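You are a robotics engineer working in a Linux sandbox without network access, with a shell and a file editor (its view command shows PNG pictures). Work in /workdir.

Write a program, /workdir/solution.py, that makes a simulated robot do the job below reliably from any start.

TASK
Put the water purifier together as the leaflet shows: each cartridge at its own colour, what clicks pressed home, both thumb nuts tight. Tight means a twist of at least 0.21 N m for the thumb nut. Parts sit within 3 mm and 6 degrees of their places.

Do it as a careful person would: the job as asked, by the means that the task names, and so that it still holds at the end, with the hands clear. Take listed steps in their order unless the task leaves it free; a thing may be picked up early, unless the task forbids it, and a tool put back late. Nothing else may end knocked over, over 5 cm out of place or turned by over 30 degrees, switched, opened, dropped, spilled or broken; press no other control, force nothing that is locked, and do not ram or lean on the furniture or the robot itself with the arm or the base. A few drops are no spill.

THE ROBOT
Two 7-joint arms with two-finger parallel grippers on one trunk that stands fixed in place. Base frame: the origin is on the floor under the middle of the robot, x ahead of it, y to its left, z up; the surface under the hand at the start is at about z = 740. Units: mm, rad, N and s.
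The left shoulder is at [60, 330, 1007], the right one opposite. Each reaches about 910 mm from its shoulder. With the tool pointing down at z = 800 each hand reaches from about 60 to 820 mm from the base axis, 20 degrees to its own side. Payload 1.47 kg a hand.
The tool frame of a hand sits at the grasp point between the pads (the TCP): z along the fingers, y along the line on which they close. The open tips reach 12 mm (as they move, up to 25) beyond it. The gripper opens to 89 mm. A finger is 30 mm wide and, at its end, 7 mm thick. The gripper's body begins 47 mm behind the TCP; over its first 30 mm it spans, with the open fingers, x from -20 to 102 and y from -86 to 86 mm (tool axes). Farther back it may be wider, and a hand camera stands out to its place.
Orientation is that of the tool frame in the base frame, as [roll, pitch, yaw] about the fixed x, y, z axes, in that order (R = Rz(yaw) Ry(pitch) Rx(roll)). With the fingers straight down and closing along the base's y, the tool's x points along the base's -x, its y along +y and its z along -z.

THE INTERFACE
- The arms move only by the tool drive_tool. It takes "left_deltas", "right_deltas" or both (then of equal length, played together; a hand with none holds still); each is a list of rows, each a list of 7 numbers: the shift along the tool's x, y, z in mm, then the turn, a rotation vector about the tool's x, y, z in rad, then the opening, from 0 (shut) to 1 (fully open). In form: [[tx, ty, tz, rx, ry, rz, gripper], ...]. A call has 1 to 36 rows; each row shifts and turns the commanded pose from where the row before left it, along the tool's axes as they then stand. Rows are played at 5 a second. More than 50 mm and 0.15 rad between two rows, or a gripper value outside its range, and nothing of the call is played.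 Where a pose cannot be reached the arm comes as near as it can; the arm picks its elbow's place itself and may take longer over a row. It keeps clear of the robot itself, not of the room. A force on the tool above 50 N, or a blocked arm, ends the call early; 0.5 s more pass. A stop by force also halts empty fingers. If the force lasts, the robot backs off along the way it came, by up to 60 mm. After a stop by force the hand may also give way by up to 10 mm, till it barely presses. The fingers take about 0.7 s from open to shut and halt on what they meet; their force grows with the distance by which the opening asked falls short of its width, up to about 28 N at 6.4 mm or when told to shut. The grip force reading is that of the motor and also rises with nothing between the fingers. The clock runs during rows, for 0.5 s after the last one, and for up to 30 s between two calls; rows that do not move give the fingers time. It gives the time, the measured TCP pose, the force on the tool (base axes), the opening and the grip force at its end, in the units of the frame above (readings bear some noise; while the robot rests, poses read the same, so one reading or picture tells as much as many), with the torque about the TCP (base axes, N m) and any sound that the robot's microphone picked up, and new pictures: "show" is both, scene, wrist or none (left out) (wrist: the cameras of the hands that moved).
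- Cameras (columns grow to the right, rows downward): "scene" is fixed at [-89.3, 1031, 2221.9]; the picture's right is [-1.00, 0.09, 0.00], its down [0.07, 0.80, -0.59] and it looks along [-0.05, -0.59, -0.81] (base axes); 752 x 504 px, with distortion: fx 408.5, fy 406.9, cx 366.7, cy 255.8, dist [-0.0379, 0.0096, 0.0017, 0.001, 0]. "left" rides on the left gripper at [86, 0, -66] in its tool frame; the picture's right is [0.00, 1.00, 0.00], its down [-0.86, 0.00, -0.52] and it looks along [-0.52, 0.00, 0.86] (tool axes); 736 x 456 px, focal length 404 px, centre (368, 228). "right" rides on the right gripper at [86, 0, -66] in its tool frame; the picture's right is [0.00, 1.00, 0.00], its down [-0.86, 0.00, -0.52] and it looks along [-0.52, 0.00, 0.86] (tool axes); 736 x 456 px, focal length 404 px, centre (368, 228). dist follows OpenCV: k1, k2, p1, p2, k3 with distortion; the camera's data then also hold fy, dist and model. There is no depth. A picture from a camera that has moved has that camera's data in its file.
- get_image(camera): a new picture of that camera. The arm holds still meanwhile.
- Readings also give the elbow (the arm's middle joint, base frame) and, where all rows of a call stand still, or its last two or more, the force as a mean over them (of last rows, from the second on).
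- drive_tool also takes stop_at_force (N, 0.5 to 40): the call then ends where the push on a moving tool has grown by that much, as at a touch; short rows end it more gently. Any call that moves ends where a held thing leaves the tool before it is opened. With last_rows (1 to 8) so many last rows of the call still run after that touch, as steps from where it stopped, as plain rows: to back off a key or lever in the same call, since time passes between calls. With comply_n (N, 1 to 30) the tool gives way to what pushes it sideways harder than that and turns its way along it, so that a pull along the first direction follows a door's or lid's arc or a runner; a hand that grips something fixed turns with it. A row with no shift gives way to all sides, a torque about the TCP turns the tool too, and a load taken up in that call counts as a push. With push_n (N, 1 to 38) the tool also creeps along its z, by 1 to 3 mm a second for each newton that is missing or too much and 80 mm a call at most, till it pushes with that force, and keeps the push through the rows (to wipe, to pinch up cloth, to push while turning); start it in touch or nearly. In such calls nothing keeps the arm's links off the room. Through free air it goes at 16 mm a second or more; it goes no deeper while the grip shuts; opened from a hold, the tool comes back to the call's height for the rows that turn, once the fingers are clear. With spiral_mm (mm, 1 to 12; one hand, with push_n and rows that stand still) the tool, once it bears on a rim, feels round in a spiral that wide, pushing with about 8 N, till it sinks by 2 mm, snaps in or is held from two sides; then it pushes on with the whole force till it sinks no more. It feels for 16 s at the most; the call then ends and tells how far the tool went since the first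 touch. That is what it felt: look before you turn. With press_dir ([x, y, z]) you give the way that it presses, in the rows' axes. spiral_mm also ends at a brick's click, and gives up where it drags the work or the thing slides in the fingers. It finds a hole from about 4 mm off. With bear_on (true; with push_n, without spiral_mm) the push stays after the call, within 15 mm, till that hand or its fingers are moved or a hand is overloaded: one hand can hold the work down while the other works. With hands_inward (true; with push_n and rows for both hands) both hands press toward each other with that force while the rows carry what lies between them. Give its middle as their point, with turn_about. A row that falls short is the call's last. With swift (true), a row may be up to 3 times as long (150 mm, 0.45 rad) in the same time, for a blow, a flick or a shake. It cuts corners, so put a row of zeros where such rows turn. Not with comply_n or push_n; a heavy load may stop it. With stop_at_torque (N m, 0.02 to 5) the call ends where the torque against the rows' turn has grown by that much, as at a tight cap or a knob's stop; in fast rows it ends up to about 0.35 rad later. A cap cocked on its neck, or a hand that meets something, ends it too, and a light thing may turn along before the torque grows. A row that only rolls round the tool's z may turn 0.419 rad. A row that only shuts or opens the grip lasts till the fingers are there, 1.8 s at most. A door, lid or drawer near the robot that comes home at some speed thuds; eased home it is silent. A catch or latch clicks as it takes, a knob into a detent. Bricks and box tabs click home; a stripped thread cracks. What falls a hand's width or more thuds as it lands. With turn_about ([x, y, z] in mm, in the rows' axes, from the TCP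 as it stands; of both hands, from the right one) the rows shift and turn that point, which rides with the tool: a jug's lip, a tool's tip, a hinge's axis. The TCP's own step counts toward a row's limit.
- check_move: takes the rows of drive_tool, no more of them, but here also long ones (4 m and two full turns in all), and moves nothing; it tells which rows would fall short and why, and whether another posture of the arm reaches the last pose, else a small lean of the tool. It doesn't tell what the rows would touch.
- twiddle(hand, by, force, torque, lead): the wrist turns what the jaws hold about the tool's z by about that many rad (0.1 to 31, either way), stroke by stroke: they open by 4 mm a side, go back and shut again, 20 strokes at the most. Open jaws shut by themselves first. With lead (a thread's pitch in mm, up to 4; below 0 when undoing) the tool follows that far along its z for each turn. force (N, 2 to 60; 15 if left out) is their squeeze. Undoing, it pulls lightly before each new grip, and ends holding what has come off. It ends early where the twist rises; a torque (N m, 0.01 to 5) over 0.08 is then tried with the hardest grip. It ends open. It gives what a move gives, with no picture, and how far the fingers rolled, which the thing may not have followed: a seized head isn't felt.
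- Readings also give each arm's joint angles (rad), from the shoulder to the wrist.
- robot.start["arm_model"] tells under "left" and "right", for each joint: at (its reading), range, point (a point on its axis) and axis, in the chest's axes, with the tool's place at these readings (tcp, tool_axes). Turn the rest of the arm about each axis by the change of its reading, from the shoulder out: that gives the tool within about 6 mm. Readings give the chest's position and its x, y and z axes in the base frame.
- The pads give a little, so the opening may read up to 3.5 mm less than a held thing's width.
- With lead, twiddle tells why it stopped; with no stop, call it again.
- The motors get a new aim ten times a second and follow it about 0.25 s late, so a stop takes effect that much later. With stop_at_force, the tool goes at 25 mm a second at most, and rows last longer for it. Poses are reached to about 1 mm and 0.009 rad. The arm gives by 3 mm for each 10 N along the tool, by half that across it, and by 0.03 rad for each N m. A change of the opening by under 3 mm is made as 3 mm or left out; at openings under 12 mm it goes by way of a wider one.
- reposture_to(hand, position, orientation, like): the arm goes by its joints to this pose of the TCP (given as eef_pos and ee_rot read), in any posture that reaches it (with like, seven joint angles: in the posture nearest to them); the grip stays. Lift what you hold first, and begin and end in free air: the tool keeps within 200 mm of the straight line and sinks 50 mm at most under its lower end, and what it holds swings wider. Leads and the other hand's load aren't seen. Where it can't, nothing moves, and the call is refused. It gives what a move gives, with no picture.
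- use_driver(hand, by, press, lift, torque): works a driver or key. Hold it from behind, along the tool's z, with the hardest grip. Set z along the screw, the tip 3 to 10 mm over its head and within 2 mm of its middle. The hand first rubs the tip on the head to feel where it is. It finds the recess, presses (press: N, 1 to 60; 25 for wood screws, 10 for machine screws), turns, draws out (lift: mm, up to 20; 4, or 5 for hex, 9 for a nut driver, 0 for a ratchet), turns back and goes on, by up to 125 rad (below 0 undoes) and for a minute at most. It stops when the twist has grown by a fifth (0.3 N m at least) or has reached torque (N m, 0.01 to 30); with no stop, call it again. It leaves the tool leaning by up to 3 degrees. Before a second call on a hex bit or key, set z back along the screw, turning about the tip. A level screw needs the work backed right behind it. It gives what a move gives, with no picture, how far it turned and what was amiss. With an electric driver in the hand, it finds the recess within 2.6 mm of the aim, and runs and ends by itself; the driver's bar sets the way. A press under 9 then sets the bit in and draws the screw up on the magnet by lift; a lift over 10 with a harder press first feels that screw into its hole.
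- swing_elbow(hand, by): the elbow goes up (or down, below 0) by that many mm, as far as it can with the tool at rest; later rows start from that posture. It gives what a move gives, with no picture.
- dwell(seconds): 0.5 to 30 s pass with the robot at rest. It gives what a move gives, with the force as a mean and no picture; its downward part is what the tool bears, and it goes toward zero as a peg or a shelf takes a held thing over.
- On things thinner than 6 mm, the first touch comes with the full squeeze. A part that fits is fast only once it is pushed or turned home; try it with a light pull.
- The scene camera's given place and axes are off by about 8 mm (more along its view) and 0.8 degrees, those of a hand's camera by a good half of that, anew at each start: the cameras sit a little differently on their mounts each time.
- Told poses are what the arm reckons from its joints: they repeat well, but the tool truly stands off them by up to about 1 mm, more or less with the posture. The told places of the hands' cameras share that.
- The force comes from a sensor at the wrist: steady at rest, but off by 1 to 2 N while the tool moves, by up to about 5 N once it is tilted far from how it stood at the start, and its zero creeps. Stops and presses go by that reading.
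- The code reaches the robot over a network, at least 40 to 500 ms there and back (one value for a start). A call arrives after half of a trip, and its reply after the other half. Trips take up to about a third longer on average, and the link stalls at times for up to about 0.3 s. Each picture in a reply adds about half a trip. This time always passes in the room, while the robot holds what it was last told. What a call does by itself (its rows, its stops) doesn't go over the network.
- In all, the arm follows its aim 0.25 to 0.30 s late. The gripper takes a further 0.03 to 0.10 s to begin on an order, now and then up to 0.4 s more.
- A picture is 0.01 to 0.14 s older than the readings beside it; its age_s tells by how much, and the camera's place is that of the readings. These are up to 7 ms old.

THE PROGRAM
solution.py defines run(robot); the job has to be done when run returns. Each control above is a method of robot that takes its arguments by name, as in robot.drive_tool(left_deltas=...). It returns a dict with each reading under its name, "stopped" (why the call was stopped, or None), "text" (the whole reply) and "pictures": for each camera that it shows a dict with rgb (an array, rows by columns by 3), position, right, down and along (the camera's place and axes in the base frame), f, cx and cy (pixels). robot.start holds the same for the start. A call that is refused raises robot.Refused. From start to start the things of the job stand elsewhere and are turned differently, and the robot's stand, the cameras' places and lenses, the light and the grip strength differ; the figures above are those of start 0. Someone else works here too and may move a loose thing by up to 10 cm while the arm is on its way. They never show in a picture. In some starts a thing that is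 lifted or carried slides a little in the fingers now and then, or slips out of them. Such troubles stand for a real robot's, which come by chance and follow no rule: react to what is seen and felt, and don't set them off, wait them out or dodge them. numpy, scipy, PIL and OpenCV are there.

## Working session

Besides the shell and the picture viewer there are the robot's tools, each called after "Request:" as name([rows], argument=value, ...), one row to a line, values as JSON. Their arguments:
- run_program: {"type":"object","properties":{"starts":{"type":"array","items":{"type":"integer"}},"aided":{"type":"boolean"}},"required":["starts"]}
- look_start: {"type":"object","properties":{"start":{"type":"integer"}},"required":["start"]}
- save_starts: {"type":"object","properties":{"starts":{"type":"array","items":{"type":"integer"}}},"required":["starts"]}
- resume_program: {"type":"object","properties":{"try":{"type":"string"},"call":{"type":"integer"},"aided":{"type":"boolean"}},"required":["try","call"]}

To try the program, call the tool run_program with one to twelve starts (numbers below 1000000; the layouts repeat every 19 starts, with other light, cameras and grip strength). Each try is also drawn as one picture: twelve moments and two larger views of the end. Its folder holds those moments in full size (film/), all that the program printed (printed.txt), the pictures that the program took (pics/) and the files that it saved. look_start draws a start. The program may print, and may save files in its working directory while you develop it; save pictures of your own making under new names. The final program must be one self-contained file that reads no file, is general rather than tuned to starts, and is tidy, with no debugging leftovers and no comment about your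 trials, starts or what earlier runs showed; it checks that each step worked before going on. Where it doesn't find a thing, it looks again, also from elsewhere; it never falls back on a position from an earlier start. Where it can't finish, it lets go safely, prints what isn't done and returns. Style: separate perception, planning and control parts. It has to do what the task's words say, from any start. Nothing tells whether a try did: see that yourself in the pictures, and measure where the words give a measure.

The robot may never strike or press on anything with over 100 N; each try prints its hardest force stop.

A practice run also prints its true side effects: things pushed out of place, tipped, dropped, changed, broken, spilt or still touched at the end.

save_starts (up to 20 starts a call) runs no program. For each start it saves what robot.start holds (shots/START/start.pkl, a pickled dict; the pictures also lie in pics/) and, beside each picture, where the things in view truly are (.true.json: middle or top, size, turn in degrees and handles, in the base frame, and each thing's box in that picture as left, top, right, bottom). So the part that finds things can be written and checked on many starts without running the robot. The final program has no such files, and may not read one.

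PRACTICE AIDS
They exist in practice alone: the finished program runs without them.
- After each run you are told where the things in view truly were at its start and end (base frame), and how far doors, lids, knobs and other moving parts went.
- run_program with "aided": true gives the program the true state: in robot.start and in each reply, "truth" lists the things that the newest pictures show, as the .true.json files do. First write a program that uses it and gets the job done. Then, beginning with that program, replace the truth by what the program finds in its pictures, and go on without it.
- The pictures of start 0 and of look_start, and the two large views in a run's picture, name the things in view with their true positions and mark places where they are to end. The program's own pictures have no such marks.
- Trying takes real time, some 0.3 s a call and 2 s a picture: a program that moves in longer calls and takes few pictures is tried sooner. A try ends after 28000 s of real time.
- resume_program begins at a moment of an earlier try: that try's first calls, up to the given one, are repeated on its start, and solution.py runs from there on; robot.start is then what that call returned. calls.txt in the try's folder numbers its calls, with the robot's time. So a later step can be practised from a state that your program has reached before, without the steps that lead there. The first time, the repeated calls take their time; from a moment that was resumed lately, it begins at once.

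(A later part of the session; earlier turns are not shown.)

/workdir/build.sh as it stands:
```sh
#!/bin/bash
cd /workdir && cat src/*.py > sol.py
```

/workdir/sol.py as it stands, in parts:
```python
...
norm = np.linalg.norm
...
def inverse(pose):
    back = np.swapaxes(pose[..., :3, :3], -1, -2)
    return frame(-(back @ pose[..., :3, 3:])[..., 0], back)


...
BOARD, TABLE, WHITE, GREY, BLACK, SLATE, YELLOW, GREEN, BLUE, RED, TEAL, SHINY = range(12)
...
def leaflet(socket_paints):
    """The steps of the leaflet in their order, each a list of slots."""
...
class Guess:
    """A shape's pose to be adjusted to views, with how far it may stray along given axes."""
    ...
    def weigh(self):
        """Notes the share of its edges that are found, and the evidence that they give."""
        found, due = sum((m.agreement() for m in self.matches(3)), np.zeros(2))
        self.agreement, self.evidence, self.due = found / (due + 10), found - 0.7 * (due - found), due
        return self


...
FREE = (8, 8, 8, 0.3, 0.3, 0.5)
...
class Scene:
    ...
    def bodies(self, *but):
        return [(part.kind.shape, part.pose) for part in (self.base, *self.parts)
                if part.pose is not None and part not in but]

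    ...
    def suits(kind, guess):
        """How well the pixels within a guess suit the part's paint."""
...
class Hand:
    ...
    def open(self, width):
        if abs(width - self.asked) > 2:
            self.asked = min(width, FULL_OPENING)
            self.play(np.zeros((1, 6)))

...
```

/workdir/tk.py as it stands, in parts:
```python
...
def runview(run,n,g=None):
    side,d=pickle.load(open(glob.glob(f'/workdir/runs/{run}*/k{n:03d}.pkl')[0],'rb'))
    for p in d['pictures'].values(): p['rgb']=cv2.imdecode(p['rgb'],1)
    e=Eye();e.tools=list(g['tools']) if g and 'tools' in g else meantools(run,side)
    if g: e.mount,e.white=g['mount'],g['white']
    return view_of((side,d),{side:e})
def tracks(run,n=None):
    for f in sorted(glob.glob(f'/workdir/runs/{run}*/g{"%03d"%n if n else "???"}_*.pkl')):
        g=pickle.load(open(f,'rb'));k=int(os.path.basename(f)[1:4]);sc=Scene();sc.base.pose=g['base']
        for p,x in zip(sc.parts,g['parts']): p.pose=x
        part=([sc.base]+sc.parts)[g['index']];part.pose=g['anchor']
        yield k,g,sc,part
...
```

```bash
cd /workdir && ls runs/032_start52 runs/032_start52/film; cat runs/032_start52/printed.txt | tail -30; cat ov.sh lg.sh f.sh mk.sh; cat devtail.py
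```

```text
runs/032_start52:
calls.txt
film
film.png
g260_link.pkl
g265_link.pkl
g268_base.pkl
g268_link.pkl
g274_base.pkl
g274_link.pkl
g278_bar.pkl
g289_bar.pkl
g294_bar.pkl
g298_bar.pkl
g298_base.pkl
g304_bar.pkl
g304_base.pkl
g308_thum.pkl
g312_thum.pkl
g315_base.pkl
g315_thum.pkl
g321_base.pkl
g321_thum.pkl
g325_base.pkl
g325_thum.pkl
g365_thum.pkl
g384_thum.pkl
g389_thum.pkl
g395_base.pkl
g395_thum.pkl
g402_base.pkl
g402_thum.pkl
g408_base.pkl
g408_thum.pkl
g448_thum.pkl
g453_knob.pkl
g457_knob.pkl
g461_base.pkl
g461_knob.pkl
g467_base.pkl
g467_knob.pkl
g470_grid.pkl
g474_grid.pkl
g478_base.pkl
g478_grid.pkl
g480_base.pkl
g480_grid.pkl
g486_base.pkl
g486_grid.pkl
g491_spou.pkl
g495_spou.pkl
g499_base.pkl
g499_spou.pkl
g506_base.pkl
g506_spou.pkl
g511_base.pkl
g515_base.pkl
k260.pkl
k265.pkl
k268.pkl
k274.pkl
k278.pkl
k282.pkl
k284.pkl
k289.pkl
k294.pkl
k298.pkl
k304.pkl
k308.pkl
k312.pkl
k315.pkl
k321.pkl
k325.pkl
k365.pkl
k372.pkl
k376.pkl
k384.pkl
k389.pkl
k395.pkl
k402.pkl
k408.pkl
k448.pkl
k453.pkl
k457.pkl
k461.pkl
k467.pkl
k470.pkl
k474.pkl
k478.pkl
k480.pkl
k486.pkl
k491.pkl
k495.pkl
k499.pkl
k506.pkl
k511.pkl
k515.pkl
log.txt
pics
printed.txt
s256.pkl
s274.pkl
s278.pkl
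s284.pkl
s304.pkl
s321.pkl
s365.pkl
s368.pkl
s381.pkl
s402.pkl
s448.pkl
s467.pkl
s486.pkl
solution.py

runs/032_start52/film:
00_0s.png
01_39s.png
02_91s.png
03_134s.png
04_191s.png
05_268s.png
06_337s.png
07_469s.png
08_648s.png
09_806s.png
10_944s.png
11_1071s.png
Setback: the left hand met something on its way
Setback: the left hand fell short by 13 mm
The purifier is put together. cpu 30
#!/bin/bash
# ov.sh RUN_start : overview with call numbers
awk '/^ *#/{n=$1} /^MOVE|^Setb|^CHECK.*fitted False|^TIGHT|^DRAG|^Not done|^The pur|Error|  find /{print n,$0}' runs/$1*/log.txt | sed -e 's/ cpu.*//;s/cartridge/c./;s/\.[0-9][0-9]\( \|\]\)/\1/g' | bash f.sh ${2:-120}
#!/bin/bash
# lg.sh RUN from to
awk -v a=$2 -v b=$3 '{ if ($1 ~ /^#/) n=substr($1,2)+0; if (n>=a && n<=b) print }' runs/$1*/log.txt | sed -e "s/'//g" -e 's/left_d/L/;s/right_/R/' -e 's/stopped (\(left\|right\) hand): //' -e 's/; the commanded pose is now the measured one//' -e 's/the force on the tool changed by as much as was asked/FORCE/' -e 's/ q  \[\]//;s/ \[\]$//' -e 's/\.0\b//g' -e 's/, /,/g' | cut -c1-${4:-210}
sed -e "s/'//g" -e 's/left_d/L/;s/right_/R/' -e 's/stopped (\(left\|right\) hand): //' -e 's/; the commanded pose.*\(heard[^]]*\)/ \1/' -e 's/; the commanded pose.*//' -e 's/the force on the tool changed by as much as was asked/FORCE/' -e 's/ q  \[\]//;s/ \[\]$//' -e 's/\.0\b//g' -e 's/, /,/g' -e 's/ (\(left\|right\) hand)//' | sed -e "s/array//g" -e "s/  */ /g" | cut -c1-${1:-200}
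#!/bin/bash
# dev build: ./mk.sh [state.pkl]
cd /workdir; ./build.sh; cat sol.py devtail.py > solution.py
if [ -n "$1" ]; then echo "RESUME='/workdir/$1'" >> solution.py; else echo "RESUME=None" >> solution.py; fi
python -m pyflakes sol.py 2>/dev/null; python -c "import solution"


# ---- development logging (not in the final file)
import sys, pickle, time as _time, traceback
np.set_printoptions(precision=2, suppress=True, linewidth=220)
_N=[0]
def _brief(v):
    if isinstance(v,list) and v and isinstance(v[0],list): return f'{len(v)}x{np.round(v[-1],2).tolist()}'
    if isinstance(v,list): return np.round(v,2).tolist()
    return v
class _Spy:
    def __init__(s,r): s.r=r;s.start=r.start;s.Refused=r.Refused
    def __getattr__(s,name):
        def f(**kw):
            _N[0]+=1
            try: d=getattr(s.r,name)(**kw)
            except Exception as e: print(f'  #{_N[0]}',name,'REFUSED',e);raise
            side=kw.get('hand') or ('left' if 'left_deltas' in kw else 'right')
            extra=[l for l in d['text'].split('\n') if not l.startswith(('left_','right_','chest','t:','pictures')) and 'joints allow' not in l]
            print(f'  #{_N[0]} t{d["t"]}',name[:5],{k[:6]:_brief(v) for k,v in kw.items() if k not in('orientation','hand')},'->',d[side+'_eef_pos'],'F',d[side+'_contact_force'],'Tz',d[side+'_wrist_torque'][2],'w',d[side+'_gripper_width'],'q',np.round(d[side+'_joint angles'],2).tolist() if name!='drive_tool' else '',extra,flush=True)
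            if d.get('pictures'):
                d2=dict(d);d2['pictures']={c:dict(p,rgb=cv2.imencode('.png',np.ascontiguousarray(p['rgb'],np.uint8))[1]) for c,p in d['pictures'].items()}
                pickle.dump((side,d2),open('k%03d.pkl'%_N[0],'wb'))
            return d
        return f
def _wrap(cls,name,say):
    f=getattr(cls,name)
    def g(self,*a,**k):
        t=_time.process_time();pre=a[0].pose if a and isinstance(a[0],Part) else None
        r=f(self,*a,**k);say(self,a,r,pre,_time.process_time()-t);return r
    setattr(cls,name,g)
def _lean(t): return round(np.degrees(np.arccos(-t[2,2].clip(-1,1))))
def _track(self,a,g,pre,t):
    ax=a[4] if len(a)>4 else np.eye(3);s=g.strayed()
    print(f'     track {a[0].kind.name} agree {g.agreement:.2f} due {g.due:.0f} shift {s[:3]@ax} turn {np.degrees(s[3:]@ax)} at {g.centre}')
    pickle.dump(dict(kind=a[0].kind.name,anchor=g.anchor,pose=g.pose,mount=a[1].eye.mount,white=a[1].eye.white,slack=a[2],axes=ax,base=self.base.pose,parts=[p.pose for p in self.parts],index=([self.base]+self.parts).index(a[0])),open('g%03d_%s.pkl'%(_N[0],a[0].kind.name[:4]),'wb'))
_wrap(Scene,'track',_track)
_wrap(Scene,'find',lambda s,a,r,pre,t:print(f'     find {a[0].kind.name} {r} '+(f'{a[0].centre} up {a[0].pose[2,:3]} agree {a[0].agreement:.2f}' if r else '')+f' cpu {t:.1f}'))
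_wrap(Planner,'route',lambda s,a,r,pre,t:print(f'     route {None if r is None else [np.round(w[0][:3,3]).tolist() for w in r]} cpu {t:.1f}'))
_wrap(Job,'check',lambda s,a,r,pre,t:print(f'CHECK {a[0].kind.name} clicked {s.rig.clicked} fitted {a[0].slot is not None}'))
_wrap(Job,'tighten',lambda s,a,r,pre,t:print(f'TIGHT {a[0].tight}'))
_shift=Job.shift
def _sh(self,m):
    print(f'MOVE {m.part.kind.name} {m.side} {"goal" if m.slot else "stage"} cost {m.grip.cost:.1f}+{m.pick.cost:.1f}+{m.drop.cost:.1f} lean {_lean(m.pick.tool)} {_lean(m.drop.tool)} from {m.part.centre} to {m.drop.pose[:3,3]}')
    _shift(self,m)
Job.shift=_sh
_drag=Job.drag
def _dr(self,m):
    print(f'DRAG {m.part.kind.name} {m.side} cost {m.cost:.1f} lean {_lean(m.pick.tool)} from {m.part.centre} by {(m.drop.tool-m.pick.tool)[:3,3]}')
    _drag(self,m)
Job.drag=_dr
_adv=Job.advance
def _ad(self,slots):
    sc=self.scene
    pickle.dump(dict(eyes={s:(e.mount,e.white) for s,e in sc.eyes.items()},base=sc.base.pose,board=sc.board,paints=sc.socket_paints,furniture=sc.furniture.astype(np.float32),stands=[(sh is BAR_BLOCKS,p) for sh,p in sc.stands.items()],parts=[(p.pose,p.last_pose) for p in sc.parts],slots=[(sc.parts.index(s.part) if s.part else None,s.tight) for st in self.steps for s in st],hands={s:(h.asked,h.parked) for s,h in self.hands.items()},start={k:v for k,v in _START[0].items() if k!='pictures'}),open('s%03d.pkl'%_N[0],'wb'))
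    _adv(self,slots)
Job.advance=_ad
_START=[None]
def restore(job,path):
    d=pickle.load(open(path,'rb'));sc=job.scene
    for s,(m,w) in d['eyes'].items(): sc.eyes[s].mount,sc.eyes[s].white=m,w
    sc.base.pose,sc.board,sc.socket_paints,sc.furniture=d['base'],d['board'],d['paints'],d['furniture']
    sc.stands={(BAR_BLOCKS if b else SPOUT_HOLDER):p for b,p in d["stands"]};sc.surveyed=True
    for p,(x,l) in zip(sc.parts,d['parts']): p.pose,p.last_pose=x,l
    job.steps=leaflet(sc.socket_paints)
    for s,(i,t) in zip([s for st in job.steps for s in st],d['slots']):
        if i is not None: s.part=sc.parts[i];s.part.slot=s;s.tight=t
    for s,(a,p) in d['hands'].items(): job.hands[s].asked,job.hands[s].parked=a,p
_run=run
def run(robot):
    out=sys.stdout;sys.stdout=open('log.txt','w');spy=_Spy(robot);_START[0]=robot.start
    if RESUME:
        d=pickle.load(open(RESUME,'rb'));_START[0]=d['start'];spy.start=dict(robot.start,arm_model=d['start']['arm_model']);_N[0]=int(RESUME[-7:-4])
        Job.survey=lambda self:restore(self,RESUME)
    try: _run(spy)
    except Exception: traceback.print_exc(file=sys.stdout)
    sys.stdout.close();sys.stdout=out
    L=open('log.txt').read().split('\n')
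    print('\n'.join([l[:70] for l in L if l and not l.startswith((' ','MOVE','CHECK','TIGHT'))][-5:]),'cpu',round(_time.process_time()))
```

```bash
cd /workdir && python -c "
from PIL import Image
import glob
fs=sorted(glob.glob('runs/032_start52/film/*.png'))
ims=[Image.open(f).convert('RGB') for f in fs]
print(ims[0].size)
W,H=ims[0].size
sel=[4,5,6,7,8,11]
s=0.66
out=Image.new('RGB',(int(W*s)*3,int(H*s)*2))
for k,i in enumerate(sel):
    out.paste(ims[i].resize((int(W*s),int(H*s))),((k%3)*int(W*s),(k//3)*int(H*s)))
out.save('v/a.png')
"; sed -n '250,260p' runs/032_start52/calls.txt | cut -c1-150; ./ov.sh 031_start52 130 | head -40
```

```text
(640, 400)
250 540.0 s drive_tool
251 541.0 s drive_tool
252 543.9 s drive_tool
253 545.0 s drive_tool
254 546.4 s drive_tool
255 547.3 s drive_tool
256 549.1 s drive_tool
257 550.7 s drive_tool
258 553.2 s reposture_to
259 556.5 s reposture_to
260 558.2 s drive_tool
#26 find yellow c. True [733 400 772] up [ 0 0 -0. ] agree 0.82
#26 find green c. True [617 306 772] up [ 0 -0 0. ] agree 0.91
#26 find blue c. True [626 397 772] up [ 0 0 -0. ] agree 0.88
#26 find red c. True [754 231 772] up [ 1. -0 0. ] agree 0.87
#26 find knob True [ 767 -389 760.2 ] up [ 0. -0. 1.] agree 0.96
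#26 find bar True [804 13 764] up [-0. 0. 1.] agree 1.00
#26 find grid True [ 511 -183 756] up [ 0.1 -0 0] agree 0.88
#26 find link True [ 745 -271 759] up [0. 0. 1.] agree 0.80
#26 find link True [ 843 -283 759.1 ] up [0. 0. 1.] agree 0.95
#26 find spout True [ 654 -301 801] up [ 0. -0 1. ] agree 0.79
#26 find thumb nut True [557 401.4 756] up [-0. -0. 1.] agree 0.90
#26 find thumb nut True [483 274 747] up [0. 0. 1.] agree 0.93
#26 MOVE green c. left stage cost 0+0.4+6.9 lean 32 58 from [617 306 772] to [440. -0. 740]
#44 MOVE green c. left goal cost 0+0+0.1 lean 10 10 from [439 0.4 793] to [694 43.8 761]
#65 MOVE red c. left stage cost 0+0.2+8 lean 10 10 from [754 231 772] to [490.4 0. 763]
#83 MOVE red c. left goal cost 0+1.2+2.8 lean 45 45 from [439 -2 763] to [694 -74 761]
#106 MOVE yellow c. left stage cost 4+12.6+8.9 lean 35 58 from [733 400 772] to [380. -40. 747]
#113 Setback: a finger met something on its way to the yellow c.
#114 MOVE blue c. left stage cost 4+15.4+8.9 lean 32 58 from [626 397 772] to [380. -40. 747]
#119 Setback: a finger met something on its way to the blue c.
#120 MOVE yellow c. left stage cost 4+15.8+8.9 lean 35 58 from [736 402 772] to [380. -40. 747]
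#126 Setback: a finger met something on its way to the yellow c.
#127 MOVE blue c. left stage cost 4+15.4+8.9 lean 35 58 from [625 396 773] to [380. -40. 747]
#136 Setback: the blue c. is not in the hand as it should be
#148 find blue c. True [378 -40 790] up [-0. -0. 1.] agree 0.98
#148 MOVE blue c. right goal cost 0+0+0.1 lean 10 10 from [378 -40 790] to [697 -16 762]
#165 DRAG yellow c. left cost -0.8 lean 0 from [737.4 402 772.4 ] by [-22 -55 0. ]
#181 find yellow c. True [730 386 772] up [ 1. 0 -0. ] agree 0.84
#181 MOVE yellow c. left stage cost 4+6.6+8.9 lean 35 58 from [730 386 772] to [380. -40. 747]
#199 MOVE yellow c. left goal cost 0+0+0 lean 1 0 from [380 -39.7 796] to [695 103 761]
#204 find yellow c. True [379 -39 790] up [-0. 0. 1.] agree 0.95
#204 MOVE yellow c. left goal cost 0+0+0 lean 0 0 from [379 -39 790] to [695 103 761]
#219 MOVE link right goal cost 0+0+0.4 lean 10 10 from [ 745 -271 759] to [693 -45 851]
#240 MOVE link right stage cost 3+0.3+4.8 lean 26 22 from [ 843 -283 759.1 ] to [380. -40. 740]
#256 MOVE link left goal cost 0+0+0.4 lean 10 10 from [380 -40.5 750] to [695 73 851]
#275 Setback: no way to take the bar
#280 find bar True [804 14.9 766.4 ] up [0. 0. 1.] agree 0.93
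#280 MOVE bar left goal cost 3+8+7.5 lean 60 59 from [804 14.9 766.4 ] to [695 12.9 872]
#299 MOVE thumb nut left goal cost 0+0+0.6 lean 0 0 from [483 274 747] to [696.1 152 877]
#362 TIGHT True
```

View /workdir/v/a.png

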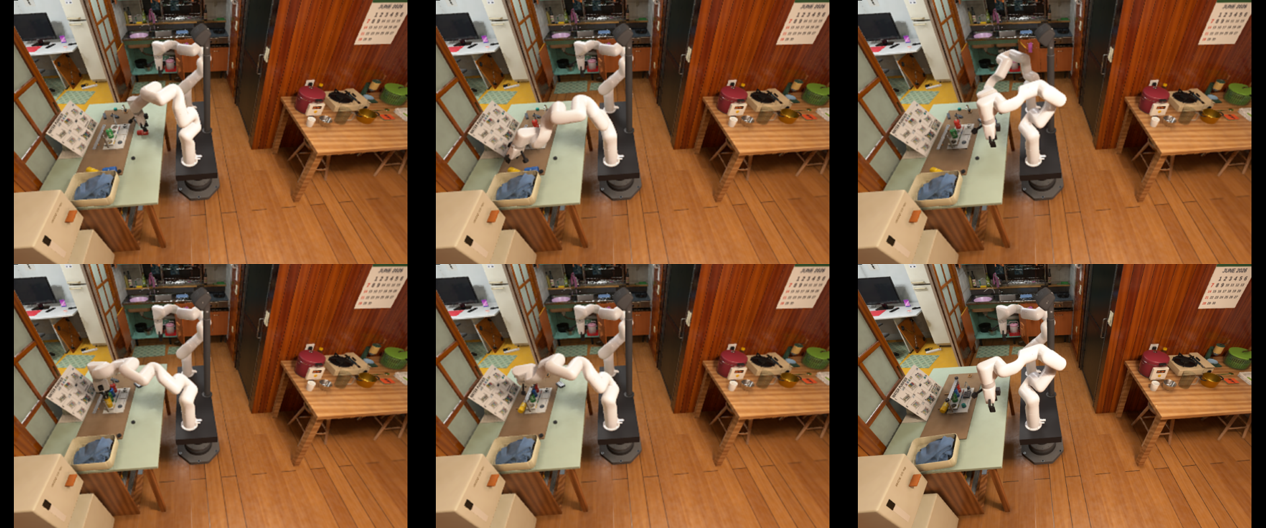

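```bash
cd /workdir && cat tk.py; Z=.66 python tk.py 032_start52 268 274 511 515; diff <(head -256 runs/032_start52/calls.txt) <(head -256 runs/031_start52/calls.txt) | head -10
```

```text
from dv import *
import os
import functools
@functools.lru_cache(None)
def _mt(run,side):
    e=Eye()
    for f in sorted(glob.glob(f'/workdir/runs/{run}*/k*.pkl'))[:40]:
        s,d=pickle.load(open(f,'rb'))
        if s==side:
            p=d['pictures'][s];e.steady(frame(p['position'],Rotation.from_matrix(np.stack([p['right'],p['down'],p['along']],1)).as_matrix()),tool_of(d,s))
    return e.tools
def meantools(run,side): return list(_mt(run,side))
def runview(run,n,g=None):
    side,d=pickle.load(open(glob.glob(f'/workdir/runs/{run}*/k{n:03d}.pkl')[0],'rb'))
    for p in d['pictures'].values(): p['rgb']=cv2.imdecode(p['rgb'],1)
    e=Eye();e.tools=list(g['tools']) if g and 'tools' in g else meantools(run,side)
    if g: e.mount,e.white=g['mount'],g['white']
    return view_of((side,d),{side:e})
def tracks(run,n=None):
    for f in sorted(glob.glob(f'/workdir/runs/{run}*/g{"%03d"%n if n else "???"}_*.pkl')):
        g=pickle.load(open(f,'rb'));k=int(os.path.basename(f)[1:4]);sc=Scene();sc.base.pose=g['base']
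        for p,x in zip(sc.parts,g['parts']): p.pose=x
        part=([sc.base]+sc.parts)[g['index']];part.pose=g['anchor']
        yield k,g,sc,part
if __name__=='__main__':
    run=sys.argv[1];ims=[];pal='p' in sys.argv;z=float(os.environ.get('Z',1))
    for n in [int(a) for a in sys.argv[2:] if a.isdigit()]:
        G=[];v=None
        for k,g,sc,part in tracks(run,n):
            v=runview(run,n,g);G.append(Guess(part.kind.shape,g['pose'],[v],sc.bodies(part),FREE))
        v=v or runview(run,n)
        im=draw(v,G,z=2,reach=3);im=cv2.resize(im,None,fx=z/2,fy=z/2,interpolation=cv2.INTER_AREA);cv2.putText(im,str(n),(5,20),0,.7,(255,255,0),2);ims.append(im)
        if pal: ims.append(cv2.resize(PAL[v.paints],im.shape[1::-1]))
    sheet(ims,2 if z>.75 else 3)
139c139
< 139 303.4 s drive_tool
---
> 139 303.5 s drive_tool
141,256c141,256
< 141 309.2 s drive_tool
< 142 310.6 s drive_tool
< 143 313.8 s reposture_to
< 144 316.9 s reposture_to
< 145 317.7 s drive_tool
```

View /workdir/v/a.png

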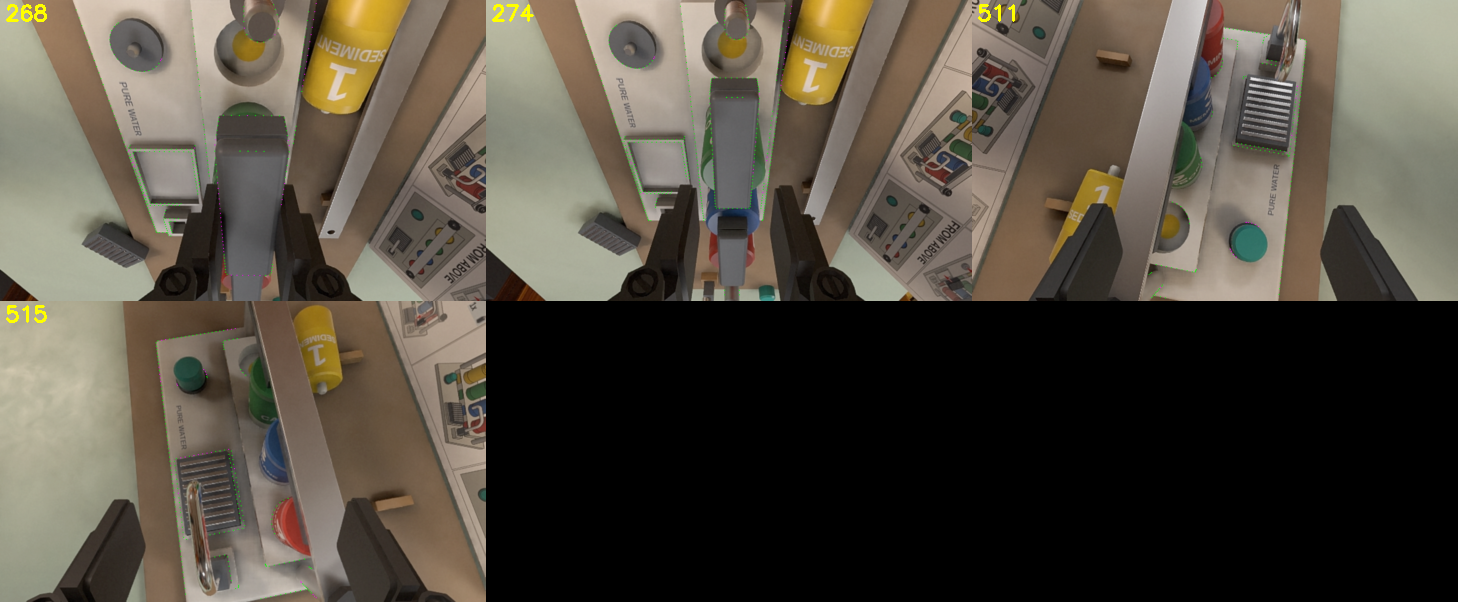

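```bash
cd /workdir && ./build.sh && cat > t37.py <<'E'
from tk import *
import collections
runs=sys.argv[1:]
res=collections.defaultdict(list)
for run in runs:
    seen=set()
    for k,g,sc,part in tracks(run):
        if k in seen: continue
        seen.add(k)
        if not glob.glob(f'/workdir/runs/{run}*/k{k:03d}.pkl'): continue
        part.pose=g['pose']
        v=runview(run,k,g)
        homes=[s for st in leaflet([YELLOW,GREEN,BLUE,RED]) for s in st]
        for p in sc.parts:
            if p.pose is None or p is part: continue
            loc=(inverse(sc.base.pose)@p.pose)[:3,3]
            if not any((s.kind is p.kind or (s.kind.name.endswith('cartridge') and p.kind.name.endswith('cartridge'))) and norm(loc-s.home[:3,3])<7 for s in homes): continue
            gs=Guess(p.kind.shape,p.pose,[v],sc.bodies(p),FREE)
            su=sc.suits(p.kind,gs);gs.weigh()
            res[p.kind.name].append((len(su),round(float(su.mean()),2),round(gs.agreement,2),round(gs.due),run,k))
pickle.dump(dict(res),open('/tmp/t37_%s.pkl'%runs[0],'wb'))
for n,r in res.items():
    big=[x for x in r if x[0]>14]
    print(n,len(r),len(big),sorted(big,key=lambda x:x[1]+x[2])[:4])
E
export OMP_NUM_THREADS=1; (time python t37.py 031_start5{1,2,3,4} 030_start4{3,4,6} > o1.txt 2>&1 &  python t37.py 031_start5{5,6,7,8} 030_start4{7,8,9}  > o2.txt 2>&1; wait); cat o1.txt o2.txt | sed 's/np.float64//g' | cut -c1-260; python t37.py 032_start52 | sed 's/np.float64//g' | cut -c1-260
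```

```text
green cartridge 436 105 [(17, 0.82, (0.0), 0, '030_start44', 307), (15, 0.53, (0.32), 90, '030_start43', 396), (29, 0.59, (0.37), 601, '030_start46', 100), (29, 0.66, (0.45), 240, '031_start53', 398)]
blue cartridge 386 117 [(16, 0.75, (0.0), 0, '031_start52', 362), (16, 0.31, (0.67), 83, '030_start44', 399), (28, 0.61, (0.41), 206, '031_start52', 447), (21, 0.57, (0.45), 8, '031_start54', 402)]
red cartridge 417 93 [(15, 0.67, (0.36), 6, '030_start44', 385), (36, 0.75, (0.5), 933, '030_start44', 118), (19, 0.74, (0.53), 310, '031_start52', 240), (43, 0.79, (0.48), 596, '031_start53', 420)]
yellow cartridge 383 78 [(16, 0.44, (0.64), 18, '030_start43', 99), (38, 0.5, (0.67), 750, '030_start43', 44), (19, 0.74, (0.44), 127, '031_start53', 435), (22, 0.73, (0.49), 74, '031_start51', 347)]
link 550 26 [(18, 0.44, (0.06), 255, '031_start52', 322), (18, 0.48, (0.16), 277, '031_start52', 362), (16, 0.59, (0.15), 149, '031_start53', 426), (15, 0.57, (0.18), 84, '031_start53', 233)]
bar 198 68 [(30, 0.4, (0.42), 737, '031_start53', 435), (20, 0.75, (0.19), 690, '031_start54', 215), (21, 0.67, (0.35), 750, '031_start51', 288), (22, 0.82, (0.2), 705, '030_start46', 334)]
thumb nut 261 6 [(24, 0.88, (0.19), 266, '030_start43', 416), (26, 0.88, (0.28), 266, '030_start46', 428), (18, 0.83, (0.36), 214, '031_start51', 385), (26, 0.88, (0.34), 249, '031_start52', 491)]
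grid 71 36 [(31, 0.62, (0.3), 992, '031_start53', 374), (51, 0.78, (0.26), 1500, '031_start52', 496), (50, 0.86, (0.25), 1647, '030_start44', 410), (22, 0.41, (0.78), 433, '030_start46', 428)]
knob 63 24 [(50, 0.78, (0.17), 155, '031_start51', 394), (49, 0.9, (0.11), 167, '031_start53', 431), (50, 0.8, (0.23), 158, '031_start54', 410), (20, 0.85, (0.19), 133, '031_start54', 350)]
spout 21 21 [(47, 0.85, (0.38), 349, '031_start51', 394), (46, 0.85, (0.44), 320, '031_start53', 431), (50, 0.78, (0.51), 374, '031_start53', 435), (51, 0.71, (0.6), 376, '030_start46', 437)]
blue cartridge 374 113 [(17, 0.47, (0.0), 0, '031_start55', 223), (18, 0.67, (0.0), 0, '031_start58', 354), (20, 0.5, (0.29), 89, '031_start55', 378), (16, 0.25, (0.56), 559, '031_start58', 102)]
green cartridge 379 98 [(15, 0.53, (0.31), 5, '030_start47', 68), (16, 0.44, (0.58), 112, '031_start57', 339), (23, 0.57, (0.59), 184, '031_start55', 393), (18, 0.72, (0.47), 762, '030_start49', 152)]
red cartridge 369 83 [(15, 0.4, (0.37), 232, '030_start49', 184), (18, 0.67, (0.4), 139, '031_start55', 389), (19, 0.68, (0.42), 147, '031_start58', 359), (28, 0.54, (0.6), 135, '031_start57', 339)]
yellow cartridge 392 82 [(16, 0.38, (0.63), 150, '030_start48', 57), (19, 0.53, (0.5), 144, '031_start55', 393), (15, 0.73, (0.43), 515, '031_start58', 82), (17, 0.35, (0.82), 235, '030_start47', 331)]
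link 526 23 [(15, 0.73, (0.08), 365, '030_start49', 152), (17, 0.53, (0.37), 266, '030_start47', 252), (15, 0.55, (0.36), 160, '031_start58', 354), (15, 0.77, (0.29), 410, '030_start49', 154)]
bar 188 65 [(33, 0.61, (0.32), 779, '031_start56', 390), (26, 0.5, (0.58), 763, '030_start47', 505), (34, 0.71, (0.42), 797, '031_start57', 387), (21, 0.81, (0.32), 689, '030_start49', 288)]
thumb nut 247 5 [(22, 0.86, (0.22), 233, '030_start49', 387), (25, 0.88, (0.28), 257, '030_start47', 496), (26, 0.88, (0.29), 256, '030_start48', 385), (19, 0.84, (0.41), 137, '031_start57', 378)]
knob 75 27 [(50, 0.8, (0.28), 153, '030_start49', 395), (49, 0.84, (0.27), 159, '031_start58', 363), (49, 0.88, (0.28), 152, '030_start47', 505), (37, 0.92, (0.3), 177, '030_start47', 455)]
grid 55 28 [(51, 0.88, (0.12), 1500, '030_start47', 501), (44, 0.72, (0.52), 1399, '030_start47', 505), (21, 0.45, (0.86), 416, '031_start58', 354), (20, 0.44, (0.87), 363, '030_start48', 385)]
spout 21 21 [(46, 0.65, (0.43), 703, '031_start58', 354), (46, 0.8, (0.44), 311, '031_start55', 389), (50, 0.72, (0.54), 382, '030_start47', 505), (43, 0.81, (0.53), 313, '031_start57', 387)]
yellow cartridge 36 9 [(19, 0.0, (0.46), 143, '032_start52', 515), (39, 0.28, (0.24), 268, '032_start52', 467), (25, 0.12, (0.4), 85, '032_start52', 486), (36, 0.06, (0.51), 505, '032_start52', 274)]
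green cartridge 36 8 [(27, 0.59, (0.51), 68, '032_start52', 408), (21, 0.52, (0.79), 37, '032_start52', 448), (18, 0.83, (0.49), 200, '032_start52', 289), (35, 0.77, (0.58), 296, '032_start52', 325)]
blue cartridge 36 14 [(16, 0.62, (0.41), 72, '032_start52', 278), (25, 0.6, (0.62), 161, '032_start52', 511), (20, 0.75, (0.51), 133, '032_start52', 289), (29, 0.66, (0.62), 210, '032_start52', 461)]
red cartridge 36 9 [(30, 0.6, (0.48), 102, '032_start52', 486), (16, 0.69, (0.46), 82, '032_start52', 294), (33, 0.67, (0.64), 282, '032_start52', 408), (19, 0.68, (0.65), 148, '032_start52', 511)]
link 69 3 [(49, 0.88, (0.78), 393, '032_start52', 274), (49, 0.9, (0.78), 702, '032_start52', 274), (24, 0.88, (0.85), 58, '032_start52', 268)]
bar 27 10 [(20, 0.7, (0.09), 672, '032_start52', 365), (19, 0.74, (0.21), 435, '032_start52', 315), (22, 0.73, (0.26), 668, '032_start52', 325), (24, 0.71, (0.56), 686, '032_start52', 408)]
thumb nut 36 1 [(26, 0.88, (0.35), 257, '032_start52', 506)]
knob 12 4 [(49, 0.94, (0.53), 169, '032_start52', 511), (49, 0.94, (0.58), 274, '032_start52', 467), (48, 0.88, (0.72), 150, '032_start52', 515), (38, 0.92, (0.72), 176, '032_start52', 486)]
grid 7 4 [(51, 0.81, (0.33), 1505, '032_start52', 511), (21, 0.36, (0.8), 410, '032_start52', 506), (45, 0.72, (0.72), 1377, '032_start52', 515), (51, 0.72, (0.83), 2571, '032_start52', 486)]
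spout 3 3 [(51, 0.65, (0.76), 366, '032_start52', 515), (45, 0.76, (0.79), 305, '032_start52', 511), (48, 0.69, (0.87), 634, '032_start52', 506)]
real	0m20.363s
user	0m18.856s
sys	0m0.382s
```

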